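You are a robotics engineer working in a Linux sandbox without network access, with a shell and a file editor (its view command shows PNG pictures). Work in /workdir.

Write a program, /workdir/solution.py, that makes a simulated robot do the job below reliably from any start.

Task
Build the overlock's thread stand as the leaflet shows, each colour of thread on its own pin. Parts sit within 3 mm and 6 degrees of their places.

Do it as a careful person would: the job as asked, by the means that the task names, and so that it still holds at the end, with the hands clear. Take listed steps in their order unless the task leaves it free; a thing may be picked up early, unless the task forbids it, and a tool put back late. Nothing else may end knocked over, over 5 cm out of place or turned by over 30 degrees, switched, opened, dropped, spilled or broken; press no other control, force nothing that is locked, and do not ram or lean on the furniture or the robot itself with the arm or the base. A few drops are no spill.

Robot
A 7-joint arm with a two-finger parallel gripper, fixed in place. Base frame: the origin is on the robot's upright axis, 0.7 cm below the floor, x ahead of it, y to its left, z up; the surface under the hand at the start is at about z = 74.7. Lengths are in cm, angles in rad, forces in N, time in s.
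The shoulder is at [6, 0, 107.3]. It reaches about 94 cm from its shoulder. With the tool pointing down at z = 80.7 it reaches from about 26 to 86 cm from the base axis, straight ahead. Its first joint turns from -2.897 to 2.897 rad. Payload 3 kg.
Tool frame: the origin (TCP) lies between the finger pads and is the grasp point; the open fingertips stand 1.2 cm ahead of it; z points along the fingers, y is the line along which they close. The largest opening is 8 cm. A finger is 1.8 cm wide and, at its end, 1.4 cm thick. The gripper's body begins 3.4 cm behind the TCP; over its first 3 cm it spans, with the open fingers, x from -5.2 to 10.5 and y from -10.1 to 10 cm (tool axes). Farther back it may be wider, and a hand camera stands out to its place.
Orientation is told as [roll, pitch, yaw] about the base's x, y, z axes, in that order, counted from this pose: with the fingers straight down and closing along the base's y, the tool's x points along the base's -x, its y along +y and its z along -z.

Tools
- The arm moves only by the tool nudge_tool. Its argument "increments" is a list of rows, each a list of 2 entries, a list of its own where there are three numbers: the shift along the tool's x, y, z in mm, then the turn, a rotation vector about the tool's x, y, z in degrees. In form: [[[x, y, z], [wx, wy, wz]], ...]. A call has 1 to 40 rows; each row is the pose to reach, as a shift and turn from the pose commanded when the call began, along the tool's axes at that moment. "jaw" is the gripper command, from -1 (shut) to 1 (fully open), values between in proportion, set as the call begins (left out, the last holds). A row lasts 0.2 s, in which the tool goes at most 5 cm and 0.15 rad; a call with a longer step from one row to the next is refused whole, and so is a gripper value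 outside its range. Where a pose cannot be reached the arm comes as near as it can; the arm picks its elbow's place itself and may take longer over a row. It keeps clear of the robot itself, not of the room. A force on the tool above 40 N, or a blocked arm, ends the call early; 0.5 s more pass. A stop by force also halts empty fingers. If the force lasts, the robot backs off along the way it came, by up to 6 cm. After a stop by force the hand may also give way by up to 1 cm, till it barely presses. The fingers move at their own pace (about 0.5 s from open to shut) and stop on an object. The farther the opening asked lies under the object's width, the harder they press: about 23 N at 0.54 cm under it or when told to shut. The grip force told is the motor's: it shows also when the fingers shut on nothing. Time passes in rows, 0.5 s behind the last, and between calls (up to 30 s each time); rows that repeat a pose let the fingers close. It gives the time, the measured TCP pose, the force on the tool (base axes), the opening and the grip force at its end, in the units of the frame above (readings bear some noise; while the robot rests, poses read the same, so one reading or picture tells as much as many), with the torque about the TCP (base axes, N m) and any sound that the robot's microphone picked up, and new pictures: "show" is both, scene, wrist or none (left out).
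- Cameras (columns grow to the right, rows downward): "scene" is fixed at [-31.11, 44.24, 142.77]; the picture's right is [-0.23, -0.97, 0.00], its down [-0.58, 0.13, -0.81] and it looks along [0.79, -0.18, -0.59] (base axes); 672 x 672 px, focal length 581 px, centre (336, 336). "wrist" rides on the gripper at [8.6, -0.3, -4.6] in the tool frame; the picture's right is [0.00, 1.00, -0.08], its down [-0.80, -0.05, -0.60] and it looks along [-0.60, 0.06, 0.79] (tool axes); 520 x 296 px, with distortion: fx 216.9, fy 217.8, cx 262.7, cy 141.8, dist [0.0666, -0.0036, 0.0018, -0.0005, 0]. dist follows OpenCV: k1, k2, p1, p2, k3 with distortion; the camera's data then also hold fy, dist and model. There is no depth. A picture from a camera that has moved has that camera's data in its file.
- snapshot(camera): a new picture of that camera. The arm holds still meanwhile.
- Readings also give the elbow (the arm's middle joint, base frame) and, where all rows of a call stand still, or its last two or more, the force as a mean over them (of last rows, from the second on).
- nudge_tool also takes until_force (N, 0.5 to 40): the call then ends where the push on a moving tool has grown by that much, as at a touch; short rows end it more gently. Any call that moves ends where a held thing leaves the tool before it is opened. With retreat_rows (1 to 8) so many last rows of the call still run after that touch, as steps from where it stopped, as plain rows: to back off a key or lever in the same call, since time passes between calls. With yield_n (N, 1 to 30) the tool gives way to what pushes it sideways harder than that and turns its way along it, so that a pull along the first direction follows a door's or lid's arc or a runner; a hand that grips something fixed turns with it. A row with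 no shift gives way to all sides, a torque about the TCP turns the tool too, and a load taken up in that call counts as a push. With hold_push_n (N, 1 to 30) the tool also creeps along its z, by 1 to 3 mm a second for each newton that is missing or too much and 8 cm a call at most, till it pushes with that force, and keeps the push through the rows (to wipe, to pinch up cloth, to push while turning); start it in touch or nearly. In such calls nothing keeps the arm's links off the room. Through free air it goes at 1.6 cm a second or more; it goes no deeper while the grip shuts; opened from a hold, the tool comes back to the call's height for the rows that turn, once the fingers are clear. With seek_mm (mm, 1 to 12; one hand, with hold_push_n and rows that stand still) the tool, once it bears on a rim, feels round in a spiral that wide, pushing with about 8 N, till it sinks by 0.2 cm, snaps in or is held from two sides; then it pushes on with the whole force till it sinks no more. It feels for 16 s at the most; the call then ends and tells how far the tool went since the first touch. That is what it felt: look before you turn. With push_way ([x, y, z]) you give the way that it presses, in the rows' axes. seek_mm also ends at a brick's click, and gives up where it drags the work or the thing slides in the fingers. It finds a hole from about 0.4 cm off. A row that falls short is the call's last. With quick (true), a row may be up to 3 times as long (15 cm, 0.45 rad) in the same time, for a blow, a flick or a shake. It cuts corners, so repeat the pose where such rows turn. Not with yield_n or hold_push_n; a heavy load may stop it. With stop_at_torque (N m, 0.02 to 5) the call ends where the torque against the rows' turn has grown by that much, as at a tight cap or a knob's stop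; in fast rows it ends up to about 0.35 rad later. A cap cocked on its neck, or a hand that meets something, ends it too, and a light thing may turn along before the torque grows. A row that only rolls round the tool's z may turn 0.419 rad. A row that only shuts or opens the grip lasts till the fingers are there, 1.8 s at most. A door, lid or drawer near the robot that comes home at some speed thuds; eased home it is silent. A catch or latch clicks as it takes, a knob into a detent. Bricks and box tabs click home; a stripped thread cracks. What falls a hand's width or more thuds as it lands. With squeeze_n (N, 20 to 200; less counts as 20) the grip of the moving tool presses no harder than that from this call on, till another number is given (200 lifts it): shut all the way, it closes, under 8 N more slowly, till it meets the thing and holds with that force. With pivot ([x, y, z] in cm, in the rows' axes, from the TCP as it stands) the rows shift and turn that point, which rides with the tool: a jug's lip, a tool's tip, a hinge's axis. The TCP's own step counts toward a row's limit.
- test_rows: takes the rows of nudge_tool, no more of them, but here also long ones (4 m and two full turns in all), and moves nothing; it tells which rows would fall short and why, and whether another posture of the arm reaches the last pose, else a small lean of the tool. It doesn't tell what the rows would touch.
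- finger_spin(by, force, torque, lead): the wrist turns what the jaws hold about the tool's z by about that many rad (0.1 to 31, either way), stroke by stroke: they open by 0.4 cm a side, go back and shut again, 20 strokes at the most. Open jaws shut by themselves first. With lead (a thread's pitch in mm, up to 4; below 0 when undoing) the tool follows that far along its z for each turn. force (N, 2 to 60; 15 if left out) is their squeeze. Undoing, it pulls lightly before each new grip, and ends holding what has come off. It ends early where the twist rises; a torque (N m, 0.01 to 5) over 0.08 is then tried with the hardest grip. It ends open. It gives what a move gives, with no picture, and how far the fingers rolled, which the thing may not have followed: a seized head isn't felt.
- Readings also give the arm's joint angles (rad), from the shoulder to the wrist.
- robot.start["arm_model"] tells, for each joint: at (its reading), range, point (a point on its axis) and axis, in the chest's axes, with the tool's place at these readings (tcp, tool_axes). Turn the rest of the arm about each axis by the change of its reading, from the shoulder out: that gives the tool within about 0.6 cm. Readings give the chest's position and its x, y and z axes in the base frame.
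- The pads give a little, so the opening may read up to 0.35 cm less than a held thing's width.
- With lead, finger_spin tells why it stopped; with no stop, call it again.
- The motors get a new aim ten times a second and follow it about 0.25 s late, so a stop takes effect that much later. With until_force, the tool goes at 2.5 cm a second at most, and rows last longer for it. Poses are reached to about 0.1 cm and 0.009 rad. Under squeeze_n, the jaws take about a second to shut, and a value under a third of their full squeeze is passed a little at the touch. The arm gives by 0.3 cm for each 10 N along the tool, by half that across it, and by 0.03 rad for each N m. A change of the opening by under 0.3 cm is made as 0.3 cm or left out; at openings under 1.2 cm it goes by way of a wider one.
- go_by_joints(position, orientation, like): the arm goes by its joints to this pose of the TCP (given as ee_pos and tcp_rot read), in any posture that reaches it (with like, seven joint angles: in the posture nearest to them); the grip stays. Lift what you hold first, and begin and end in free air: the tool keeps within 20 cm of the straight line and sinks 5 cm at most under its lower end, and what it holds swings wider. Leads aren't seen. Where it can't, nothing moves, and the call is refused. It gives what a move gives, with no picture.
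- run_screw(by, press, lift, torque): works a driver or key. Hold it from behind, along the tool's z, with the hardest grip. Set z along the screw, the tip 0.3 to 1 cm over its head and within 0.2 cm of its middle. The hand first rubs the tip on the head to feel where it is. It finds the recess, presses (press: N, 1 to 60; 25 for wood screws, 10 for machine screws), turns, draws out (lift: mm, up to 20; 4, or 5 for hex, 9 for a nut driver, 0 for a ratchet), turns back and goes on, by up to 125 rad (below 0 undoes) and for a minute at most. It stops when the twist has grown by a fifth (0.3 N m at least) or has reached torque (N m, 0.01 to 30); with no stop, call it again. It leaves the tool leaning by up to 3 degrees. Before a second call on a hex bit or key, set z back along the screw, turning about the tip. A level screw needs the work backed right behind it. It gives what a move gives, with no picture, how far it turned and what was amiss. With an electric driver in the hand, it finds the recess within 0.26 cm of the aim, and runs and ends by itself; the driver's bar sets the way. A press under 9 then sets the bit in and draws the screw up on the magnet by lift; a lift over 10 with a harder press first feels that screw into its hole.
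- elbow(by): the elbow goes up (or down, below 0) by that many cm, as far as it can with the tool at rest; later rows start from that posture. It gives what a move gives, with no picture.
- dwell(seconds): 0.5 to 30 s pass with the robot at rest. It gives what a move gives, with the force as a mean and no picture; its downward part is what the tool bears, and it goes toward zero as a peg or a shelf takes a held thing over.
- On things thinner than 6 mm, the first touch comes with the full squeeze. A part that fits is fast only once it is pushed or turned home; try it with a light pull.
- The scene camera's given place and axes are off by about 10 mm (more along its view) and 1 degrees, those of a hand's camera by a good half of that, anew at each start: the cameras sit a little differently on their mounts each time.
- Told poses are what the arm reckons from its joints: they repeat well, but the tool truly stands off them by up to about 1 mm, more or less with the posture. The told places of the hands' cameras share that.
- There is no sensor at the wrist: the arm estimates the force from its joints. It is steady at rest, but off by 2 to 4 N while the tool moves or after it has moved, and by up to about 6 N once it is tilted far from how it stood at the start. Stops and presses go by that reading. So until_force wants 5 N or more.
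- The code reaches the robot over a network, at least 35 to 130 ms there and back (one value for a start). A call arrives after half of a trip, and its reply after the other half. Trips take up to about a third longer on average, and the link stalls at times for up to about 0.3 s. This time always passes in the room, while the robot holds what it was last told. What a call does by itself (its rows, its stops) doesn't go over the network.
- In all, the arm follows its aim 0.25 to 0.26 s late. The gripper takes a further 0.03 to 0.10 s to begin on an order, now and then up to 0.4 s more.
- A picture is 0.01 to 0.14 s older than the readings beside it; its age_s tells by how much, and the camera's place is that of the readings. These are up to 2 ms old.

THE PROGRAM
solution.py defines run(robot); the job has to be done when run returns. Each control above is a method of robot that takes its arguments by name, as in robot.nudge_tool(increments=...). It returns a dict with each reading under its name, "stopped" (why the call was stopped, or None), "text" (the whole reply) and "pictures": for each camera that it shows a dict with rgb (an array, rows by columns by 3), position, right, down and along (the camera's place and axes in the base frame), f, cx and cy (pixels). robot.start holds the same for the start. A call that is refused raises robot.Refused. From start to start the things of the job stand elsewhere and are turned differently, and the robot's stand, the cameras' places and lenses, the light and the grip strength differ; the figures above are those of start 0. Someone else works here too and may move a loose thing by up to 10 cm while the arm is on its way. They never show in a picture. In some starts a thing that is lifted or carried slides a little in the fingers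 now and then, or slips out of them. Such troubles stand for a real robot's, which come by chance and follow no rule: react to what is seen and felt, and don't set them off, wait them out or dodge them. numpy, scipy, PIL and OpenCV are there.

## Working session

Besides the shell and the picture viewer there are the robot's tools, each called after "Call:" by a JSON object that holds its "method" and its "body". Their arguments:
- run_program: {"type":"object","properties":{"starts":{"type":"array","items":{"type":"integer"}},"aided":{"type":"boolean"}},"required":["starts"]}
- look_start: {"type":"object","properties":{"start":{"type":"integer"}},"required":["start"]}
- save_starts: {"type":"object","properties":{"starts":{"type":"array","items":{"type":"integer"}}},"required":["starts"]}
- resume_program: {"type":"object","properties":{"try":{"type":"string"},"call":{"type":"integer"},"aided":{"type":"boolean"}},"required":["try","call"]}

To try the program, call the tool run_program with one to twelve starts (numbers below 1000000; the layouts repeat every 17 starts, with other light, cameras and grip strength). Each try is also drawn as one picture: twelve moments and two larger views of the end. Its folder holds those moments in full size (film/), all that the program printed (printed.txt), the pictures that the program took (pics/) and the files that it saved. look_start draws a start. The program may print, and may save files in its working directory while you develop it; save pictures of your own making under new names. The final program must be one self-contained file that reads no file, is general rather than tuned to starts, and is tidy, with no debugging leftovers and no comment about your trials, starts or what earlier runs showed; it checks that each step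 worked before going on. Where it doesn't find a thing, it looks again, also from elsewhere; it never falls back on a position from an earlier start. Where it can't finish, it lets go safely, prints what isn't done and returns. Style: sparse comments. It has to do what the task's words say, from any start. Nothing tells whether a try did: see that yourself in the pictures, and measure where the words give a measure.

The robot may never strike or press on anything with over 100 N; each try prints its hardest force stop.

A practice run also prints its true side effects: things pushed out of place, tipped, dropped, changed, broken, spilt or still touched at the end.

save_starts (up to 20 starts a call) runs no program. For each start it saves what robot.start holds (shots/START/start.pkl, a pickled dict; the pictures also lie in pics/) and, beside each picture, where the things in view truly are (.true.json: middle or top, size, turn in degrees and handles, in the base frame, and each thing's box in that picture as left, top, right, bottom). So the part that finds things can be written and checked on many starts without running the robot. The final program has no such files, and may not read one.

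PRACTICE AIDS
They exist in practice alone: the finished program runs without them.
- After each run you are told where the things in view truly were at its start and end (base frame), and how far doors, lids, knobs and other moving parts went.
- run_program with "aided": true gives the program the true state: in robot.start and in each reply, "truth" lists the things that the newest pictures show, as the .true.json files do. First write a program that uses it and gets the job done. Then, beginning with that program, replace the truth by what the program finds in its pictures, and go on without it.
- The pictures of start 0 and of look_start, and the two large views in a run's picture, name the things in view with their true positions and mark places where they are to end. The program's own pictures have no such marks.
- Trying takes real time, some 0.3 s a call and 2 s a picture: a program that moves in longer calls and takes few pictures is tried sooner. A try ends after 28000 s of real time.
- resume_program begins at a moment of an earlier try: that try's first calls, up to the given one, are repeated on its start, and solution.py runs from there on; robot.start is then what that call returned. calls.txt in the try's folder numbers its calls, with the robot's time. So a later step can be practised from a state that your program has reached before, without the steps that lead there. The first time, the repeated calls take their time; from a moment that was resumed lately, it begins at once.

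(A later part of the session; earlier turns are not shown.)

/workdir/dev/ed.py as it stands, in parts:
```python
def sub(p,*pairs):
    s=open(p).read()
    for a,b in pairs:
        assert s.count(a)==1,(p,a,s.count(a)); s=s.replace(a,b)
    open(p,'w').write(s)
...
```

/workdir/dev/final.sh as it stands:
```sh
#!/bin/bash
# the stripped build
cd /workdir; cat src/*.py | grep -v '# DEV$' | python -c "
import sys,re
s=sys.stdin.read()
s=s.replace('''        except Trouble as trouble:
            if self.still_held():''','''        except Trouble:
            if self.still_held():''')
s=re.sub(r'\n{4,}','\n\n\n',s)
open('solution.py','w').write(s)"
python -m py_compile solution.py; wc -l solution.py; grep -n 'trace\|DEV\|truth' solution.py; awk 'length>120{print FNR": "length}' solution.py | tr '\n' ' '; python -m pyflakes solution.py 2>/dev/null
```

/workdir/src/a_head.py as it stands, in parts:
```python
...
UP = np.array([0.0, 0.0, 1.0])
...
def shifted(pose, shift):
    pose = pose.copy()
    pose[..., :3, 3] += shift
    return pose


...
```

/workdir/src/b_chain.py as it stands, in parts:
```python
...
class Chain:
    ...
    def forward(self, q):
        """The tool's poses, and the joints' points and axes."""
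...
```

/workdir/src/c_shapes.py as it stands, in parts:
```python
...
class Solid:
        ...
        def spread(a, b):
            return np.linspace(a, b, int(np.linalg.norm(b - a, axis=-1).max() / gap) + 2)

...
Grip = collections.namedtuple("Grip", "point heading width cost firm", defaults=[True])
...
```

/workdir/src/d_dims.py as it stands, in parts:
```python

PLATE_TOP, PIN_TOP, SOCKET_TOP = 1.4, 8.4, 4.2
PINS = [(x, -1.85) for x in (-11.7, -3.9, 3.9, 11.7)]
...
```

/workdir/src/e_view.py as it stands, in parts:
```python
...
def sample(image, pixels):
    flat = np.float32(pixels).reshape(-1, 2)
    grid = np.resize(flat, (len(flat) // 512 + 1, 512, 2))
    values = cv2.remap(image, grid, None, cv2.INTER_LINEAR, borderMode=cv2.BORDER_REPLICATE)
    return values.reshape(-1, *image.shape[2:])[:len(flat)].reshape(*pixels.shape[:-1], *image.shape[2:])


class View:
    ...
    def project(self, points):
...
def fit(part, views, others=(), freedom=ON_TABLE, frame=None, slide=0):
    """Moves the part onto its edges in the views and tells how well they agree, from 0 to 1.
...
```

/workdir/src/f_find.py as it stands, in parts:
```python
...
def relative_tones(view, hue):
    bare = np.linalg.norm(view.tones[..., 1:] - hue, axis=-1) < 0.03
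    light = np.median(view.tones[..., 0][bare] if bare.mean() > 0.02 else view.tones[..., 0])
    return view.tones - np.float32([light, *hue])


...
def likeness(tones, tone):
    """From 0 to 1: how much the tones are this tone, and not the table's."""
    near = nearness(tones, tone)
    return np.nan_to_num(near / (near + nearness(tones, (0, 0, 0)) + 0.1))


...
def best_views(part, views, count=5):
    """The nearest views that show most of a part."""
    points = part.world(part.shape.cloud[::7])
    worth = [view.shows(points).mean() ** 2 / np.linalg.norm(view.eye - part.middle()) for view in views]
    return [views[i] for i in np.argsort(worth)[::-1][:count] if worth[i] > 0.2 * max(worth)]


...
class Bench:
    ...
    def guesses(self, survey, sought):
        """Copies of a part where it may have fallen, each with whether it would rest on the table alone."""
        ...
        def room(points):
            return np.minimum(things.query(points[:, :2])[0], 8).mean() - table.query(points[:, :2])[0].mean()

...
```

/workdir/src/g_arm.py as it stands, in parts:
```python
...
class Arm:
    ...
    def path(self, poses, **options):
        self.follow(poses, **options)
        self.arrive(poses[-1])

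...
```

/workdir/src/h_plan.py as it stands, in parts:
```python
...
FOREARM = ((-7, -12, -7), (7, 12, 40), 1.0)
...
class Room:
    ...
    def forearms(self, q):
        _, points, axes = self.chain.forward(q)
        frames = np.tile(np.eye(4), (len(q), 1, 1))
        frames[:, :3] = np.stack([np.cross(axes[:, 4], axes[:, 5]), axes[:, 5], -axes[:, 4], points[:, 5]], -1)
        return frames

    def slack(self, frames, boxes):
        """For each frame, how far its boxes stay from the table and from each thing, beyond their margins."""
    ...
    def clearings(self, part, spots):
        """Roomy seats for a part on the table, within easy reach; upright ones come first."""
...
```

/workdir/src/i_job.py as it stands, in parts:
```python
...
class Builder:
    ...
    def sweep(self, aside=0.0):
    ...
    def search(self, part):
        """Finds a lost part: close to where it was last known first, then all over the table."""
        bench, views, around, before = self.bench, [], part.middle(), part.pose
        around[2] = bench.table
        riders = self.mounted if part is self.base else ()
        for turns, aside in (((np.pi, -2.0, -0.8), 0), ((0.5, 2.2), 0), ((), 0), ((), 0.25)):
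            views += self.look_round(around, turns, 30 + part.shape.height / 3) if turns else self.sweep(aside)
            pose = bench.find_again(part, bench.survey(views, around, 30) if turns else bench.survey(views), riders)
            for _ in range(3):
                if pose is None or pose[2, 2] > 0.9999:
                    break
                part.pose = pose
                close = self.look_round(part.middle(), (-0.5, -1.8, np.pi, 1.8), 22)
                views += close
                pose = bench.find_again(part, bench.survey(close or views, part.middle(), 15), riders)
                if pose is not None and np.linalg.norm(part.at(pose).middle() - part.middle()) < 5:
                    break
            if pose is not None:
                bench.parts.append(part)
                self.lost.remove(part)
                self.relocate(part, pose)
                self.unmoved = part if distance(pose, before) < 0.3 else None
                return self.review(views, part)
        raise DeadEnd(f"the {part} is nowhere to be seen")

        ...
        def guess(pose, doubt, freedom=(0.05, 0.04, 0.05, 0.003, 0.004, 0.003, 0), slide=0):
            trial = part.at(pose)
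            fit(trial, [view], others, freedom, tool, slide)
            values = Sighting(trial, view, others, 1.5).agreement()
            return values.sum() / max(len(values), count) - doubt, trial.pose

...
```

```bash
cd /workdir; sed -n 301,600p src/i_job.py
```

```text
    def hover(self, seat, aside):
        """Holds the part just over its seat's mouth."""
        for _ in range(4):
            self.arm.line(shifted(self.aligned(seat, seat.depth + GAP), aside), 0.8)
            self.look()
            if distance(shifted(self.aligned(seat, seat.depth + GAP), aside), self.arm.aim) < 0.08:
                break

    def lean_in(self, seat):
        """Starts a square joint: a corner goes in first, is drawn against the walls and is set upright."""
        arm, room = self.arm, self.room()
        mouth = shifted(arm.aim, -UP * GAP)
        ways = circle(1, 0, count=8)[1::2] @ seat.pose[:3, :3].T
        poses = np.array([seat.tipped(mouth, way, LEAN) for way in ways])
        q, reached = arm.chain.solve([arm.q] * len(ways), poses, 12)
        reached &= room.slack(poses, room.boxes(arm.opening)[:-4]).min(1) > 0
        if not reached.any():
            return arm.feel(GAP, 0.2, 8)
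        way = ways[np.where(reached, arm.chain.strain(q) + ways @ seat.pose[:3, 1], np.inf).argmin()]
        # The mast's top gives way by its play, so the guide arm has to be drawn farther.
        first, last = (-0.3, 0.3) if seat.square > 0 else (0.3, -0.75)
        arm.path([shifted(seat.tipped(mouth, way, share * LEAN), UP * GAP + share * first * way)
                  for share in np.linspace(0.1, 1, 10)])
        sunk = 0.5 - arm.feel(GAP + 0.5, 0.08, 7)
        trace("lean", way, round(sunk, 2), arm.force, bool(arm.stopped))  # DEV
        stages = np.vstack([np.linspace((LEAN, first), (LEAN, last), 9), np.linspace((LEAN, last), (0, last), 15)])
        arm.path([shifted(seat.tipped(mouth, way, angle), draw * way - UP * sunk) for angle, draw in stages])

    def enter(self, seat, feeler):
        """Starts the held part on its seat; tells whether it went in."""
        arm = self.arm
        self.hover(seat, feeler)
        mouth, self.loaded = arm.aim[2, 3] - GAP, True
        if seat.square:
            self.lean_in(seat)
        stir = 0.12 if feeler.any() and not seat.square else 0
        stuck = arm.feel(arm.aim[2, 3] - mouth + 1.0, 0.06 if stir else 0.2, 12, stir)
        trace("enter", self.held, round(stuck, 2), arm.force, feeler)  # DEV
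        if stuck < 0.3 and seat.square:
            arm.line(self.aligned(seat, self.height(seat)), 0.1)
        return stuck < 0.3

    def height(self, seat):
        return self.arm.aim[2, 3] - self.aligned(seat)[2, 3]

    def sink(self, seat, short):
        """Takes the held part down till it is `short` of its seat; tells whether it got there."""
        arm, leeway = self.arm, 0.3 + 0.05 * self.held.shape.height
        if self.height(seat) - short > 0.5:
            arm.feel(self.height(seat) - short - 0.3, 0.5, 14)
        arm.feel(np.clip(self.height(seat) - short, 0, 1) + (0.05 if short else leeway + 0.25), 0.12, 7)
        view = self.look()
        goal = self.aligned(seat, short)
        trace("down", self.held, round(short, 2), (arm.pose - goal)[:3, 3], round(angle_between(arm.pose, goal), 3), arm.force)  # DEV
        there = abs(arm.pose[2, 3] - goal[2, 3]) < leeway and angle_between(arm.pose, goal) < 0.12
        return there and not (seat.carrier and self.gone(seat.carrier, view))

    def put(self, seat):
        arm = self.arm
        short = self.approach(seat)
        for feeler in FEELERS if seat.carrier else FEELERS[:3]:
            entered = not seat.carrier or self.enter(seat, feeler)
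            if entered and self.sink(seat, short):
                arm.rise(arm.pose[2, 3] - arm.aim[2, 3] - 0.05, 0.2)
                return self.let_go(seat.pose, max(seat.depth - short + 3, 7))
            arm.rise(max(seat.depth + GAP - self.height(seat), 0.3), 0.5)
            if entered:
                short = self.approach(seat)
        if seat.carrier:
            raise Trouble(f"the {self.held} won't go onto its place")
        self.lay_down()

    def lay_down(self):
        """Lowers the held part till it bears on something, and lets go."""
        self.arm.feel(self.arm.aim[2, 3] - self.bench.table, 0.6, 8)
        self.let_go(self.arm.pose @ inverse(self.hold), 7)

    def let_go(self, pose, rise):
        self.held.pose, self.held = pose, None
        self.arm.jaws(self.width + 1.2)
        self.arm.rise(rise)

    def move(self, grasp):
        """Takes a part to its seat; tells whether it is seen there afterwards."""
        part = grasp.part
        try:
            if not self.pick(grasp):
                return False
            self.put(grasp.seat)
        except Trouble as trouble:
            trace(">> TROUBLE", trouble)  # DEV
            if self.still_held():
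                raise
            if np.linalg.norm((part.pose - grasp.seat.pose)[:2, 3]) > 1:
                self.miss(part)
                return False
            part.pose = grasp.seat.pose
        if part.shape is GUIDE and grasp.seat.carrier:
            part.pose = part.pose @ SAG
        if self.confirm(part, self.look()):
            return True
        self.miss(part)
        return False

    def still_held(self):
        if self.held:
            self.arm.jaws(0)
            if self.arm.opening < self.width / 2:
                print(f"The {self.held} has slipped out.")
                self.let_go(self.arm.pose @ inverse(self.hold), 0)
        return self.held is not None

    # -- making room

    def parkings(self, part, seat=None, room=None):
        """Ways to move a part to a clear spot from which it can go on to its seat, or at least be stood up."""
        room = room or self.room(part)
        for clearing in room.clearings(part, self.bench.spots) if np.isfinite(room.grasp(part).cost) else ():
            parked, grasp = part.at(clearing.pose), room.grasp(part, clearing)
            onward = seat if parked.stands() else next(room.clearings(parked, self.bench.spots))
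            if np.isfinite(grasp.cost) and np.isfinite(room.grasp(parked, onward).cost):
                yield grasp

    def uncovered(self):
        """The parts that have nothing mounted over them."""
        covered = [part for part, later in itertools.combinations(self.mounted, 2)
                   if np.linalg.norm((part.pose - later.pose)[:2, 3]) < 2]
        return [part for part in self.bench.parts if part.shape.grips and part not in covered]

    def blockers(self, part, seat):
        """The fewest parts that have to go before a part can be parked; loose and low ones come first."""
        near = part.neighbours(self.uncovered(), 25)
        near.sort(key=lambda other: (other in self.mounted, other.shape.height))
        if not any(self.parkings(part, seat, self.room(part, *near))):
            return []
        for other in near[::-1]:
            if any(self.parkings(part, seat, self.room(part, *near).plus(other))):
                near.remove(other)
        return near

    def sidings(self, blocker, part, seat, blockers):
        """Ways to park one of a part's blockers out of its way."""
        for grasp in self.parkings(blocker):
            if any(self.parkings(part, seat, self.room(part, *blockers).plus(blocker.at(grasp.seat.pose)))):
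                yield grasp

    def move_first(self, grasps):
        self.find_lost()
        return any(map(self.move, itertools.islice(grasps, 1)))

    def make_room(self, seats):
        """Brings one of the parts to where it is easy to take, moves aside what is in its way, or pushes it free."""
        for part, seat in seats.items():
            for grasp in self.parkings(part, seat):
                return self.move(grasp)
        for part, seat in seats.items():
            blockers = self.blockers(part, seat)
            if not self.mounted.keys() & blockers:
                for blocker in blockers:
                    for grasp in self.sidings(blocker, part, seat, blockers):
                        return self.move(grasp)
            elif any(self.sidings(blockers[0], part, seat, blockers)):
                # What comes off the stand is put back next, so the part has to be got out now.
                moves = [self.sidings(blocker, part, seat, blockers[i:]) for i, blocker in enumerate(blockers)]
                return all(map(self.move_first, moves + [self.parkings(part, seat)]))
        for part in seats:
            for shift in self.bench.openings(part):
                stop = self.room(part).stroke(part, shift)
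                if np.isfinite(stop.cost):
                    return self.shove(part, stop, shift)
        raise DeadEnd(f"the {part} can't be reached")

    def shove(self, part, stop, shift):
        arm = self.arm
        trace(">> SHOVE", part, shift, round(stop.cost, 1), stop.pose[:3, 2], check=part)  # DEV
        self.travel(self.above(stop, HOVER))
        arm.jaws(0)
        if arm.feel(HOVER, 0.5, 8) < 0.3:
            arm.feel(np.linalg.norm(shift), 0.3, 8, way=unit(shift))
            arm.line(shifted(arm.aim, -0.5 * unit(shift)))
        arm.rise(stop.pose[2, 3] + HOVER - arm.aim[2, 3])
        self.miss(part)

    def set_down(self):
        """Puts whatever is still held on a clear spot of the table."""
        if self.still_held():
            part, room = self.held, self.room()
            for seat in room.clearings(part, self.bench.spots):
                if np.isfinite(room.landing(part, self.hold, self.width, seat).cost):
                    return self.put(seat)
            raise Trouble(f"there is no room for the {part}")

    def withdraw(self):
        """Leaves the hand empty and high over the table."""
        arm = self.arm
        try:
            self.set_down()
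        except Trouble:
            if self.still_held():
                self.lay_down()
        room, here = self.room(), Stop(0, arm.aim, arm.q)
        for height in (40, 32, 24, 16):
            top = room.lifted(here, TABLE_GUESS + height, room.boxes(arm.opening))
            if top:
                return arm.line(top.pose)

    # -- building

    def install(self, seats):
        """Puts the easiest of some parts on its seat, or prepares for that."""
        best = None
        for part in sorted(seats, key=lambda part: np.linalg.norm(part.middle() - self.arm.chain.shoulder)):
            if best is None or best.cost > 3.5:
                grasp = self.room(part).grasp(part, seats[part])
                best = grasp if best is None or grasp.cost < best.cost else best
        if np.isinf(best.cost):
            self.make_room(seats)
        elif self.move(best):
            self.mounted[best.part] = best.seat

    def hemmed_in(self, seats):
        """Those of some parts that would be harder to take once the others are on their seats."""
        room, hemmed = self.room(*seats), {}
        for part, seat in seats.items():
            later = room.plus(*(other.at(seats[other].pose) for other in seats if other is not part))
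            if later.grasp(part).cost > room.grasp(part).cost + 1:
                hemmed[part] = seat
        return hemmed

    def free_seats(self, shape):
        return [seat for seat in self.seats[shape] if seat not in self.mounted.values()]

    def undone(self):
        return [shape for shape in STEPS if not self.seats or self.free_seats(shape)]

    def next_seats(self):
        """The parts of which one is to go on next, each with its seat."""
        shape = self.undone()[0]
        parts = [part for part in self.loose() if part.shape is shape]
        if shape is not CONE:
            return dict.fromkeys(parts, self.free_seats(shape)[0])
        seats = {cone: self.seats[CONE][self.threads.index(cone.colour)] for cone in parts}
        return self.hemmed_in(seats) or seats

    def build(self):
        self.explore()
        print("The leaflet shows:", ", ".join(self.threads))
        self.seats = seats_on(self.base)
        for _ in range(MOST_MOVES):
            if self.arm.bumps > MOST_BUMPS:
                raise DeadEnd("the arm keeps meeting something")
            try:
                self.set_down()
                self.find_lost()
                if not self.undone():
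                    return self.inspect()
                self.install(self.next_seats())
            except Trouble as trouble:
                print(f"Trying again, as {trouble}.")
        raise DeadEnd("it took too many tries")

    def inspect(self):
        """A last look at the parts that can still be seen."""
        point = self.base.middle()
        views = self.look_at(point, self.bearing(point) + np.pi, 0.3, 36) or [self.look()]
        for part in list(self.mounted):
            if part.shape in (CONE, GUIDE) and not self.confirm(part, views[0]):
                del self.mounted[part]
        if self.undone():
            raise DeadEnd("not everything has stayed in its place")


def run(robot):
    builder = Builder(robot)
    try:
        builder.build()
        print("The thread stand is built.")
    except (Trouble, DeadEnd) as trouble:
        print(f"Stopped, as {trouble}. Not done: {', '.join(map(STEPS.get, builder.undone()))}.")
    try:
        builder.withdraw()
    except Trouble as trouble:
        print(f"The hand may not be clear, as {trouble}.")
```

```bash
cd /workdir; cat dev/ed.py; bash dev/final.sh; echo; awk 'length>120{print FILENAME":"FNR": "$0}' src/*.py | grep -v 'DEV$'
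```

```text
def sub(p,*pairs):
    s=open(p).read()
    for a,b in pairs:
        assert s.count(a)==1,(p,a,s.count(a)); s=s.replace(a,b)
    open(p,'w').write(s)
def cut(p,a,b,new):
    s=open(p).read(); i=s.index(a); j=s.index(b,i) if b else len(s); open(p,'w').write(s[:i]+new+s[j:])
1966 solution.py
195: 122 372: 121 881: 121 1048: 136 1294: 121 1655: 125 
src/c_shapes.py:34:         points = np.vstack([spread(*ends) for a, b, c, d in faces for ends in spread(np.array([a, d]), np.array([b, c]))])
src/d_dims.py:51:     turns=4, grips=[Grip((0, 0, z), 0, 1.4, 0.15 * (18.5 - z)) for z in (18.5, 16, 14, 12, 10, 8, 5.5, 3)], topples=[90])
src/f_find.py:208:             values.append(likeness(sample(relative_tones(view, hue), view.project(seen)), part.shape.tones[part.colour]))
src/f_find.py:377:                 credit = fit(leaflet, best_views(leaflet, views, 6), self.parts, (3, 3, 0, 0, 0, 0.1, 0.02), slide=7 if best[1] else 14)
src/h_plan.py:121:             slack = min(self.slack(self.chain.forward(q)[0], boxes).min(), self.slack(self.forearms(q), [FOREARM]).min())
src/i_job.py:266:         guesses += [guess(shifted(last, -UP * drop), (2.5 + 0.3 * abs(drop)) / count) for drop in np.arange(-0.9, 3.4, 0.15)]
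```

```bash
cd /workdir; cp -r src bak/src_c7; cat > /tmp/e.py <<'EOF'
import sys; sys.path.insert(0,'dev')
from ed import *
sub('src/c_shapes.py',
("""        points = np.vstack([spread(*ends) for a, b, c, d in faces for ends in spread(np.array([a, d]), np.array([b, c]))])
        return np.unique(points.round(3), axis=0)""",
"""        lines = [spread(*ends) for a, b, c, d in faces for ends in spread(np.array([a, d]), np.array([b, c]))]
        return np.unique(np.vstack(lines).round(3), axis=0)"""))
sub('src/d_dims.py',
("""    turns=4, grips=[Grip((0, 0, z), 0, 1.4, 0.15 * (18.5 - z)) for z in (18.5, 16, 14, 12, 10, 8, 5.5, 3)], topples=[90])""",
"""    turns=4, topples=[90],
    grips=[Grip((0, 0, z), 0, 1.4, 0.15 * (18.5 - z)) for z in (18.5, 16, 14, 12, 10, 8, 5.5, 3)])"""),
("PLATE_TOP, PIN_TOP, SOCKET_TOP = ", "# ---------------------------------------------------------------- the kit\n\nPLATE_TOP, PIN_TOP, SOCKET_TOP = "))
sub('src/f_find.py',
("""            values.append(likeness(sample(relative_tones(view, hue), view.project(seen)), part.shape.tones[part.colour]))""",
"""            tones = sample(relative_tones(view, hue), view.project(seen))
            values.append(likeness(tones, part.shape.tones[part.colour]))"""),
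("""                credit = fit(leaflet, best_views(leaflet, views, 6), self.parts, (3, 3, 0, 0, 0, 0.1, 0.02), slide=7 if best[1] else 14)""",
"""                credit = fit(leaflet, best_views(leaflet, views, 6), self.parts, (3, 3, 0, 0, 0, 0.1, 0.02),
                             slide=7 if best[1] else 14)"""))
sub('src/h_plan.py',
("""            slack = min(self.slack(self.chain.forward(q)[0], boxes).min(), self.slack(self.forearms(q), [FOREARM]).min())
""","""            slack = np.min([self.slack(self.chain.forward(q)[0], boxes), self.slack(self.forearms(q), [FOREARM])])
"""))
sub('src/i_job.py',
("""        guesses += [guess(shifted(last, -UP * drop), (2.5 + 0.3 * abs(drop)) / count) for drop in np.arange(-0.9, 3.4, 0.15)]
""","""        for drop in np.arange(-0.9, 3.4, 0.15):
            guesses.append(guess(shifted(last, -UP * drop), (2.5 + 0.3 * abs(drop)) / count))
"""),
("""if turns else self.sweep(aside)
""","""if turns else self.sweep(aside)
            if not views:
                continue
"""),
("next(room.clearings(parked, self.bench.spots))","next(room.clearings(parked, self.bench.spots), None)"))
EOF
python /tmp/e.py; bash dev/final.sh
```

```text
1974 solution.py
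```

Call:
{"method": "run_program", "body": {"starts": [114,115,116,117,118,119,120,121,122,123,124,125]}}

```text
start 114: the program ran to its end; ended at 756 s after 407 calls; force stops 0; side effects: none; picture: runs/022_start114/film.png
truly, at the start (base frame, cm): thread stand base middle [13.9, 76.4, 77.3], turned 148.0 degrees; cone dish middle [3.7, 58.4, 73.9], turned -43.0 degrees; cone adapter middle [22.7, 39.0, 75.3], turned -16.0 degrees; overlock cone middle [39.5, 62.9, 77.9], turned 86.0 degrees; cone dish middle [-5.9, 80.3, 73.9], turned 50.0 degrees; cone adapter middle [6.9, 68.0, 75.3], turned 49.0 degrees; overlock cone middle [61.4, 52.1, 77.9], turned 22.0 degrees; cone dish middle [-7.4, 58.1, 73.9], turned 91.0 degrees; cone adapter middle [14.0, 43.7, 75.3], turned 159.0 degrees; overlock cone middle [38.3, 55.0, 77.9], turned 28.0 degrees; cone dish middle [-2.7, 71.5, 73.9], turned -153.0 degrees; cone adapter middle [21.7, 47.8, 75.3], turned 14.0 degrees; overlock cone middle [63.8, 33.9, 77.9], turned -115.0 degrees; square mast middle [49.5, 49.8, 84.0], turned 55.0 degrees; thread guide arm middle [23.2, 57.8, 74.4], turned -40.0 degrees; mast block middle [49.5, 49.8, 74.8], turned -26.0 degrees
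truly, at the end (base frame, cm): thread stand base middle [13.9, 76.4, 77.3], turned 148.0 degrees; cone dish middle [24.0, 72.1, 75.2], turned -46.0 degrees; overlock cone middle [24.0, 72.1, 79.5], turned -96.0 degrees; cone dish middle [5.7, 83.7, 75.2], turned 108.0 degrees; overlock cone middle [17.8, 76.0, 79.5], turned 19.0 degrees; cone dish middle [17.9, 76.0, 75.2], turned 88.0 degrees; overlock cone middle [11.8, 79.8, 79.5], turned -140.0 degrees; cone dish middle [11.8, 79.8, 75.2], turned 175.0 degrees; overlock cone middle [5.7, 83.8, 79.5], turned -58.0 degrees; square mast middle [12.1, 73.5, 84.6], turned -122.0 degrees; thread guide arm middle [13.6, 75.9, 93.1], turned 148.0 degrees
The leaflet shows: yellow, red, blue, white
The thread stand is built.

start 115: the program ran to its end; ended at 808 s after 417 calls; force stops 0; side effects: none; picture: runs/022_start115/film.png
truly, at the start (base frame, cm): thread stand base middle [59.5, 35.4, 78.1], turned -58.0 degrees; cone dish middle [31.1, 44.4, 74.1], turned -141.0 degrees; cone adapter middle [27.2, 38.1, 75.7], turned 81.0 degrees; overlock cone middle [67.3, 7.5, 78.7], turned -166.0 degrees; cone dish middle [19.5, 43.8, 74.1], turned -64.0 degrees; cone adapter middle [37.1, 16.4, 75.7], turned 167.0 degrees; overlock cone middle [59.6, 14.5, 78.7], turned -59.0 degrees; cone dish middle [26.1, 58.0, 74.1], turned 30.0 degrees; cone adapter middle [26.3, 29.2, 75.7], turned -145.0 degrees; overlock cone middle [45.8, 12.8, 78.7], turned 90.0 degrees; cone dish middle [47.1, 61.1, 74.1], turned -150.0 degrees; cone adapter middle [61.4, -1.4, 75.7], turned 180.0 degrees; overlock cone middle [86.0, 9.7, 78.7], turned -146.0 degrees; square mast middle [72.7, 16.6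, 85.9], turned -53.0 degrees; thread guide arm middle [46.5, 28.9, 74.6], turned -40.0 degrees
truly, at the end (base frame, cm): thread stand base middle [59.5, 35.4, 78.1], turned -58.0 degrees; cone dish middle [64.4, 23.6, 75.6], turned -139.0 degrees; overlock cone middle [51.2, 45.1, 80.6], turned 121.0 degrees; cone dish middle [51.1, 45.1, 75.6], turned -63.0 degrees; overlock cone middle [55.6, 37.9, 80.6], turned -87.0 degrees; cone dish middle [55.5, 37.9, 75.6], turned 29.0 degrees; overlock cone middle [60.0, 30.8, 80.6], turned -133.0 degrees; cone dish middle [60.0, 30.8, 75.6], turned -148.0 degrees; overlock cone middle [64.5, 23.6, 80.6], turned 111.0 degrees; square mast middle [62.8, 37.5, 86.5], turned 32.0 degrees; thread guide arm middle [60.0, 35.8, 96.5], turned -58.0 degrees
The leaflet shows: yellow, blue, red, white
The yellow cone has slipped out.
The yellow cone has to be found again.
The thread stand is built.

start 116: the program ran to its end; ended at 794 s after 433 calls; force stops 0; side effects: none; picture: runs/022_start116/film.png
truly, at the start (base frame, cm): thread stand base middle [37.1, 58.9, 78.7], turned 160.0 degrees; cone dish middle [14.3, 59.0, 75.0], turned 137.0 degrees; cone adapter middle [27.1, 30.9, 76.5], turned 111.0 degrees; overlock cone middle [74.8, 49.2, 79.2], turned -77.0 degrees; cone dish middle [6.9, 53.5, 75.0], turned 47.0 degrees; cone adapter middle [44.6, 28.0, 76.5], turned -153.0 degrees; overlock cone middle [57.6, 14.6, 79.2], turned 153.0 degrees; cone dish middle [15.1, 68.5, 75.0], turned 179.0 degrees; cone adapter middle [58.6, 37.1, 76.5], turned 84.0 degrees; overlock cone middle [75.5, 37.3, 79.2], turned 173.0 degrees; cone dish middle [16.7, 46.6, 75.0], turned -51.0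 degrees; cone adapter middle [53.3, 47.2, 76.5], turned 100.0 degrees; overlock cone middle [57.6, 22.6, 79.2], turned 57.0 degrees; square mast middle [64.2, 52.3, 85.7], turned 117.0 degrees; thread guide arm middle [40.0, 43.2, 75.5], turned -24.0 degrees
truly, at the end (base frame, cm): thread stand base middle [37.1, 58.9, 78.7], turned 160.0 degrees; cone dish middle [34.1, 62.1, 76.4], turned 132.0 degrees; overlock cone middle [48.4, 56.6, 81.0], turned -67.0 degrees; cone dish middle [41.3, 59.4, 76.4], turned 46.0 degrees; overlock cone middle [41.3, 59.4, 81.0], turned -138.0 degrees; cone dish middle [27.0, 64.7, 76.4], turned 171.0 degrees; overlock cone middle [34.1, 62.0, 81.0], turned 107.0 degrees; cone dish middle [48.5, 56.7, 76.4], turned -57.0 degrees; overlock cone middle [27.0, 64.7, 81.0], turned -54.0 degrees; square mast middle [35.8, 55.6, 86.3], turned -110.0 degrees; thread guide arm middle [36.8, 58.4, 95.4], turned 160.0 degrees; leaflet middle [36.4, 81.5, 88.3], turned -30.0 degrees
The leaflet shows: yellow, red, blue, white
The dish has slipped out.
The dish has to be found again.
The guide arm has slipped out.
The guide arm has to be found again.
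The thread stand is built.

start 117: the program ran to its end; ended at 804 s after 411 calls; force stops 0; side effects: none; picture: runs/022_start117/film.png
truly, at the start (base frame, cm): thread stand base middle [52.6, 59.8, 77.5], turned -25.0 degrees; cone dish middle [23.9, 75.4, 74.1], turned 177.0 degrees; cone adapter middle [31.6, 48.3, 75.5], turned 45.0 degrees; overlock cone middle [49.7, 31.0, 78.0], turned -56.0 degrees; cone dish middle [28.2, 64.5, 74.1], turned -165.0 degrees; cone adapter middle [59.9, 37.9, 75.5], turned -147.0 degrees; overlock cone middle [81.2, 44.2, 78.0], turned -46.0 degrees; cone dish middle [21.7, 54.6, 74.1], turned -25.0 degrees; cone adapter middle [50.0, 18.4, 75.5], turned 146.0 degrees; overlock cone middle [59.4, 28.1, 78.0], turned 57.0 degrees; cone dish middle [24.5, 40.3, 74.1], turned 90.0 degrees; cone adapter middle [59.3, 13.7, 75.5], turned 37.0 degrees; overlock cone middle [36.1, 41.7, 78.0], turned 99.0 degrees; square mast middle [66.1, 32.4, 84.2], turned 120.0 degrees; thread guide arm middle [46.6, 48.6, 74.5], turned -29.0 degrees
truly, at the end (base frame, cm): thread stand base middle [52.6, 59.8, 77.5], turned -25.0 degrees; cone dish middle [61.8, 53.7, 75.4], turned 78.0 degrees; overlock cone middle [42.0, 62.7, 79.7], turned -51.0 degrees; cone dish middle [55.2, 56.7, 75.4], turned -160.0 degrees; overlock cone middle [48.5, 59.7, 79.7], turned -26.0 degrees; cone dish middle [48.6, 59.7, 75.4], turned 100.0 degrees; overlock cone middle [55.2, 56.7, 79.7], turned -177.0 degrees; cone dish middle [42.0, 62.8, 75.4], turned 96.0 degrees; overlock cone middle [61.7, 53.8, 79.7], turned -90.0 degrees; square mast middle [54.0, 62.9, 84.8], turned -25.0 degrees; thread guide arm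 middle [52.8, 60.3, 93.4], turned -25.0 degrees
The leaflet shows: yellow, blue, red, white
The thread stand is built.

start 118: the program ran to its end; ended at 832 s after 436 calls; force stops 0; side effects: none; picture: runs/022_start118/film.png
truly, at the start (base frame, cm): thread stand base middle [58.6, 35.9, 77.6], turned -52.0 degrees; cone dish middle [23.3, 29.3, 73.6], turned 90.0 degrees; cone adapter middle [45.5, 51.4, 75.3], turned -45.0 degrees; overlock cone middle [71.6, -2.6, 78.2], turned 128.0 degrees; cone dish middle [35.1, 41.1, 73.6], turned 158.0 degrees; cone adapter middle [28.5, 48.1, 75.3], turned -15.0 degrees; overlock cone middle [79.4, 27.4, 78.2], turned 71.0 degrees; cone dish middle [38.5, 52.6, 73.6], turned -76.0 degrees; cone adapter middle [59.9, 9.2, 75.3], turned 66.0 degrees; overlock cone middle [48.9, 11.0, 78.2], turned 51.0 degrees; cone dish middle [32.4, 60.0, 73.6], turned -64.0 degrees; cone adapter middle [40.5, 23.1, 75.3], turned 21.0 degrees; overlock cone middle [87.3, 3.0, 78.2], turned 113.0 degrees; square mast middle [76.3, 10.7, 85.3], turned -56.0 degrees; thread guide arm middle [46.6, 27.9, 74.2], turned -48.0 degrees; leaflet middle [57.8, 65.0, 86.6], turned -45.0 degrees
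truly, at the end (base frame, cm): thread stand base middle [58.6, 35.9, 77.6], turned -52.0 degrees; cone dish middle [49.2, 44.6, 75.1], turned 158.0 degrees; overlock cone middle [49.1, 44.6, 80.1], turned 148.0 degrees; cone dish middle [59.6, 31.4, 75.1], turned 151.0 degrees; overlock cone middle [54.4, 38.0, 80.1], turned 109.0 degrees; cone dish middle [64.8, 24.8, 75.1], turned -113.0 degrees; overlock cone middle [59.6, 31.4, 80.1], turned 45.0 degrees; cone dish middle [54.4, 38.0, 75.1], turned -71.0 degrees; overlock cone middle [64.7, 24.9, 80.1], turned 166.0 degrees; square mast middle [61.6, 38.4, 86.0], turned -52.0 degrees; thread guide arm middle [59.0, 36.3, 95.9], turned -52.0 degrees; leaflet middle [57.8, 65.0, 86.6], turned -45.0 degrees
The leaflet shows: yellow, red, blue, white
The yellow cone has to be found again.
The thread stand is built.

start 119: the program ran to its end; ended at 720 s after 393 calls; force stops 0; side effects: none; picture: runs/022_start119/film.png
truly, at the start (base frame, cm): thread stand base middle [63.0, 27.9, 78.6], turned -46.0 degrees; cone dish middle [34.7, 29.8, 75.2], turned 115.0 degrees; cone adapter middle [16.3, 41.1, 76.6], turned -134.0 degrees; overlock cone middle [82.5, 3.6, 79.2], turned 83.0 degrees; cone dish middle [28.3, 55.0, 75.2], turned -166.0 degrees; cone adapter middle [51.5, -7.1, 76.6], turned 103.0 degrees; overlock cone middle [45.3, 9.0, 79.2], turned -38.0 degrees; cone dish middle [39.5, 52.9, 75.2], turned 40.0 degrees; cone adapter middle [31.3, 18.3, 76.6], turned -42.0 degrees; overlock cone middle [73.9, -7.4, 79.2], turned -157.0 degrees; cone dish middle [24.8, 41.2, 75.2], turned 122.0 degrees; cone adapter middle [40.3, 42.9, 76.6], turned 16.0 degrees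; overlock cone middle [60.7, 1.7, 79.2], turned -70.0 degrees; square mast middle [73.8, 8.0, 85.4], turned 31.0 degrees; thread guide arm middle [53.4, 20.3, 75.6], turned -33.0 degrees; mast block middle [73.8, 8.0, 76.0], turned -65.0 degrees
truly, at the end (base frame, cm): thread stand base middle [63.0, 27.9, 78.6], turned -46.0 degrees; cone dish middle [54.2, 34.5, 76.5], turned 112.0 degrees; overlock cone middle [54.2, 34.5, 80.8], turned -97.0 degrees; cone dish middle [64.4, 24.0, 76.5], turned -167.0 degrees; overlock cone middle [59.3, 29.3, 80.8], turned -39.0 degrees; cone dish middle [69.5, 18.8, 76.5], turned -67.0 degrees; overlock cone middle [64.3, 24.1, 80.8], turned -128.0 degrees; cone dish middle [59.3, 29.2, 76.5], turned 122.0 degrees; overlock cone middle [69.5, 18.7, 80.8], turned -157.0 degrees; square mast middle [65.4, 30.3, 85.9], turned 134.0 degrees; thread guide arm middle [63.4, 28.3, 94.6], turned -46.0 degrees; mast block middle [73.7, 8.0, 76.0], turned -65.0 degrees
The leaflet shows: yellow, blue, red, white
The thread stand is built.

start 120: the program ran to its end; ended at 751 s after 409 calls; force stops 0; side effects: none; picture: runs/022_start120/film.png
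truly, at the start (base frame, cm): thread stand base middle [52.6, 58.7, 79.4], turned -44.0 degrees; cone dish middle [21.6, 43.7, 75.4], turned 23.0 degrees; cone adapter middle [58.7, 38.4, 77.0], turned 172.0 degrees; overlock cone middle [71.5, 59.4, 80.0], turned 97.0 degrees; cone dish middle [33.4, 72.4, 75.4], turned -14.0 degrees; cone adapter middle [39.9, 32.9, 77.0], turned -155.0 degrees; overlock cone middle [44.9, 27.7, 80.0], turned -87.0 degrees; cone dish middle [30.9, 39.6, 75.4], turned 95.0 degrees; cone adapter middle [26.5, 50.1, 77.0], turned 28.0 degrees; overlock cone middle [68.2, 34.6, 80.0], turned -144.0 degrees; cone dish middle [19.9, 62.4, 75.4], turned 178.0 degrees; cone adapter middle [79.5, 25.2, 77.0], turned -52.0 degrees; overlock cone middle [58.5, 14.6, 80.0], turned -92.0 degrees; square mast middle [77.1, 43.3, 87.2], turned -151.0 degrees; thread guide arm middle [43.6, 49.7, 76.0], turned -36.0 degrees
truly, at the end (base frame, cm): thread stand base middle [52.6, 58.7, 79.4], turned -44.0 degrees; cone dish middle [42.1, 66.0, 76.9], turned 24.0 degrees; overlock cone middle [42.0, 66.1, 82.0], turned 38.0 degrees; cone dish middle [60.3, 48.4, 76.9], turned -13.0 degrees; overlock cone middle [48.2, 60.2, 82.0], turned 34.0 degrees; cone dish middle [48.2, 60.1, 76.9], turned 95.0 degrees; overlock cone middle [54.2, 54.3, 82.0], turned -38.0 degrees; cone dish middle [54.3, 54.3, 76.9], turned 179.0 degrees; overlock cone middle [60.3, 48.4, 82.0], turned -90.0 degrees; square mast middle [55.3, 61.5, 87.9], turned -134.0 degrees; thread guide arm middle [52.9, 59.3, 97.9], turned -44.0 degrees
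The leaflet shows: yellow, blue, red, white
The thread stand is built.

start 121: the program ran to its end; ended at 791 s after 420 calls; force stops 0; side effects: none; picture: runs/022_start121/film.png
truly, at the start (base frame, cm): thread stand base middle [79.0, -7.0, 78.0], turned -86.0 degrees; cone dish middle [53.4, -26.8, 74.4], turned 180.0 degrees; cone adapter middle [77.5, 12.3, 75.9], turned -168.0 degrees; overlock cone middle [79.1, -44.8, 78.6], turned 144.0 degrees; cone dish middle [77.0, 19.1, 74.4], turned 76.0 degrees; cone adapter middle [49.2, -36.8, 75.9], turned 113.0 degrees; overlock cone middle [57.0, -50.7, 78.6], turned -109.0 degrees; cone dish middle [57.1, 20.7, 74.4], turned -88.0 degrees; cone adapter middle [56.9, -6.9, 75.9], turned -61.0 degrees; overlock cone middle [58.2, -36.5, 78.6], turned -81.0 degrees; cone dish middle [54.9, 9.1, 74.4], turned 161.0 degrees; cone adapter middle [85.6, -27.7, 75.9], turned 159.0 degrees; overlock cone middle [45.1, -42.3, 78.6], turned -141.0 degrees; square mast middle [65.0, -31.3, 85.1], turned 107.0 degrees; thread guide arm middle [64.0, -7.0, 74.9], turned -104.0 degrees
truly, at the end (base frame, cm): thread stand base middle [79.0, -7.0, 78.0], turned -86.0 degrees; cone dish middle [76.8, -3.3, 75.8], turned -176.0 degrees; overlock cone middle [76.4, 4.3, 80.3], turned 89.0 degrees; cone dish middle [78.0, -18.5, 75.8], turned 80.0 degrees; overlock cone middle [76.9, -3.2, 80.3], turned -105.0 degrees; cone dish middle [77.4, -10.9, 75.8], turned -83.0 degrees; overlock cone middle [77.5, -10.9, 80.3], turned -77.0 degrees; cone dish middle [76.3, 4.4, 75.8], turned 165.0 degrees; overlock cone middle [78.0, -18.5, 80.3], turned -77.0 degrees; square mast middle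 [82.5, -6.7, 85.7], turned 4.0 degrees; thread guide arm middle [79.5, -6.9, 94.7], turned -86.0 degrees; leaflet middle [100.4, 8.0, 87.2], turned -96.0 degrees
The leaflet shows: yellow, red, blue, white
The thread stand is built.

start 122: the program ran to its end; ended at 774 s after 425 calls; force stops 0; side effects: none; picture: runs/022_start122/film.png
truly, at the start (base frame, cm): thread stand base middle [54.4, 35.8, 77.4], turned -53.0 degrees; cone dish middle [20.4, 30.8, 73.7], turned 143.0 degrees; cone adapter middle [45.4, 8.9, 75.2], turned -119.0 degrees; overlock cone middle [68.5, 0.0, 77.9], turned 104.0 degrees; cone dish middle [34.6, 20.8, 73.7], turned 115.0 degrees; cone adapter middle [27.0, 43.3, 75.2], turned -40.0 degrees; overlock cone middle [55.3, -3.0, 77.9], turned 56.0 degrees; cone dish middle [37.4, 51.2, 73.7], turned 76.0 degrees; cone adapter middle [34.2, 35.5, 75.2], turned 178.0 degrees; overlock cone middle [74.5, -12.6, 77.9], turned -120.0 degrees; cone dish middle [11.6, 42.3, 73.7], turned -42.0 degrees; cone adapter middle [60.9, 2.3, 75.2], turned -29.0 degrees; overlock cone middle [41.8, 15.2, 77.9], turned 105.0 degrees; square mast middle [74.1, 17.6, 84.4], turned 43.0 degrees; thread guide arm middle [49.8, 20.4, 74.2], turned -44.0 degrees; leaflet middle [59.2, 60.8, 86.8], turned -52.0 degrees
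truly, at the end (base frame, cm): thread stand base middle [54.4, 35.9, 77.4], turned -53.0 degrees; cone dish middle [45.9, 43.9, 75.1], turned 151.0 degrees; overlock cone middle [46.0, 43.9, 79.7], turned 159.0 degrees; cone dish middle [59.9, 25.6, 75.1], turned -87.0 degrees; overlock cone middle [50.6, 37.8, 79.7], turned -15.0 degrees; cone dish middle [55.2, 31.7, 75.1], turned 84.0 degrees; overlock cone middle [55.3, 31.7, 79.7], turned 50.0 degrees; cone dish middle [50.6, 37.8, 75.1], turned -34.0 degrees; overlock cone middle [59.9, 25.6, 79.7], turned 52.0 degrees; square mast middle [57.2, 38.0, 85.0], turned 37.0 degrees; thread guide arm middle [54.8, 36.2, 94.1], turned -53.0 degrees; leaflet middle [59.2, 60.8, 86.8], turned -52.0 degrees
The leaflet shows: yellow, blue, red, white
The dish has to be found again.
The thread stand is built.

start 123: the program ran to its end; ended at 777 s after 419 calls; force stops 0; side effects: none; picture: runs/022_start123/film.png
truly, at the start (base frame, cm): thread stand base middle [45.9, 65.7, 77.5], turned -52.0 degrees; cone dish middle [23.4, 49.3, 73.9], turned 18.0 degrees; cone adapter middle [21.8, 60.7, 75.3], turned 173.0 degrees; overlock cone middle [64.3, 20.4, 78.0], turned -130.0 degrees; cone dish middle [13.6, 51.9, 73.9], turned 14.0 degrees; cone adapter middle [23.8, 66.0, 75.3], turned 45.0 degrees; overlock cone middle [56.1, 42.9, 78.0], turned 47.0 degrees; cone dish middle [5.0, 66.8, 73.9], turned 61.0 degrees; cone adapter middle [36.2, 44.2, 75.3], turned 14.0 degrees; overlock cone middle [59.8, 31.3, 78.0], turned -76.0 degrees; cone dish middle [25.8, 79.2, 73.9], turned 76.0 degrees; cone adapter middle [71.3, 47.2, 75.3], turned -142.0 degrees; overlock cone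 middle [49.3, 30.5, 78.0], turned 70.0 degrees; square mast middle [68.1, 56.7, 84.6], turned -14.0 degrees; thread guide arm middle [38.7, 52.2, 74.4], turned -28.0 degrees
truly, at the end (base frame, cm): thread stand base middle [45.9, 65.7, 77.5], turned -52.0 degrees; cone dish middle [37.4, 73.6, 75.2], turned -35.0 degrees; overlock cone middle [37.3, 73.7, 79.8], turned -137.0 degrees; cone dish middle [42.1, 67.6, 75.2], turned 7.0 degrees; overlock cone middle [42.1, 67.5, 79.8], turned 10.0 degrees; cone dish middle [46.8, 61.5, 75.2], turned 53.0 degrees; overlock cone middle [46.7, 61.5, 79.8], turned -9.0 degrees; cone dish middle [51.5, 55.4, 75.2], turned 24.0 degrees; overlock cone middle [51.6, 55.5, 79.8], turned 34.0 degrees; square mast middle [48.7, 67.8, 85.2], turned -52.0 degrees; thread guide arm middle [46.3, 66.0, 94.3], turned -52.0 degrees
The leaflet shows: yellow, red, blue, white
The dish has to be found again.
The thread stand is built.

start 124: the program ran to its end; ended at 813 s after 420 calls; force stops 0; side effects: none; picture: runs/022_start124/film.png
truly, at the start (base frame, cm): thread stand base middle [70.3, 29.4, 78.0], turned -65.0 degrees; cone dish middle [51.2, 40.6, 74.2], turned 66.0 degrees; cone adapter middle [41.1, 52.8, 75.7], turned 165.0 degrees; overlock cone middle [86.3, -16.3, 78.6], turned -124.0 degrees; cone dish middle [34.9, 40.3, 74.2], turned -36.0 degrees; cone adapter middle [32.1, 51.3, 75.7], turned 90.0 degrees; overlock cone middle [43.3, 18.3, 78.6], turned -30.0 degrees; cone dish middle [40.2, 25.7, 74.2], turned 6.0 degrees; cone adapter middle [70.8, -0.1, 75.7], turned -26.0 degrees; overlock cone middle [90.4, 7.8, 78.6], turned 59.0 degrees; cone dish middle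 [54.9, 55.5, 74.2], turned -50.0 degrees; cone adapter middle [50.3, 32.4, 75.7], turned 17.0 degrees; overlock cone middle [58.5, -0.1, 78.6], turned 113.0 degrees; square mast middle [80.1, 5.3, 85.6], turned 142.0 degrees; thread guide arm middle [61.6, 17.0, 74.7], turned -38.0 degrees; mast block middle [80.1, 5.3, 75.1], turned -38.0 degrees
truly, at the end (base frame, cm): thread stand base middle [70.3, 29.4, 78.0], turned -65.0 degrees; cone dish middle [70.2, 24.8, 75.6], turned 61.0 degrees; overlock cone middle [63.3, 39.6, 80.5], turned -129.0 degrees; cone dish middle [63.3, 39.6, 75.6], turned -41.0 degrees; overlock cone middle [66.8, 32.2, 80.5], turned -125.0 degrees; cone dish middle [73.7, 17.4, 75.6], turned 2.0 degrees; overlock cone middle [70.1, 24.9, 80.5], turned 174.0 degrees; cone dish middle [66.8, 32.2, 75.6], turned -55.0 degrees; overlock cone middle [73.8, 17.4, 80.5], turned 33.0 degrees; square mast middle [73.7, 31.0, 86.2], turned 115.0 degrees; thread guide arm middle [70.8, 29.6, 95.9], turned -65.0 degrees
The leaflet shows: yellow, blue, red, white
The thread stand is built.

start 125: the program ran to its end; ended at 809 s after 423 calls; force stops 0; side effects: none; picture: runs/022_start125/film.png
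truly, at the start (base frame, cm): thread stand base middle [51.8, 43.5, 78.9], turned -43.0 degrees; cone dish middle [20.7, 66.9, 75.2], turned -149.0 degrees; cone adapter middle [34.6, 17.5, 76.7], turned 26.0 degrees; overlock cone middle [25.6, 33.6, 79.5], turned -136.0 degrees; cone dish middle [5.8, 52.5, 75.2], turned -9.0 degrees; cone adapter middle [33.8, 46.0, 76.7], turned -4.0 degrees; overlock cone middle [44.7, 24.2, 79.5], turned -90.0 degrees; cone dish middle [28.3, 55.0, 75.2], turned 52.0 degrees; cone adapter middle [66.9, 4.6, 76.7], turned -140.0 degrees; overlock cone middle [58.3, 9.7, 79.5], turned -16.0 degrees; cone dish middle [40.5, 71.9, 75.2], turned 127.0 degrees; cone adapter middle [55.1, -1.5, 76.7], turned 63.0 degrees; overlock cone middle [73.7, 31.9, 79.5], turned 97.0 degrees; square mast middle [68.3, 21.8, 86.2], turned 65.0 degrees; thread guide arm middle [45.0, 34.0, 75.7], turned -31.0 degrees; mast block middle [68.3, 21.8, 76.1], turned -34.0 degrees
truly, at the end (base frame, cm): thread stand base middle [51.8, 43.5, 78.9], turned -43.0 degrees; cone dish middle [53.4, 39.5, 76.6], turned -147.0 degrees; overlock cone middle [41.9, 50.3, 81.3], turned -134.0 degrees; cone dish middle [41.9, 50.3, 76.6], turned -82.0 degrees; overlock cone middle [47.7, 45.0, 81.3], turned -44.0 degrees; cone dish middle [47.7, 44.9, 76.6], turned 54.0 degrees; overlock cone middle [53.4, 39.5, 81.3], turned -90.0 degrees; cone dish middle [59.1, 34.0, 76.6], turned 68.0 degrees; overlock cone middle [59.2, 34.0, 81.3], turned 23.0 degrees; square mast middle [54.3, 46.2, 86.8], turned 47.0 degrees; thread guide arm middle [52.2, 44.0, 96.2], turned -43.0 degrees
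The leaflet shows: yellow, red, blue, white
The dish has to be found again.
The thread stand is built.
```

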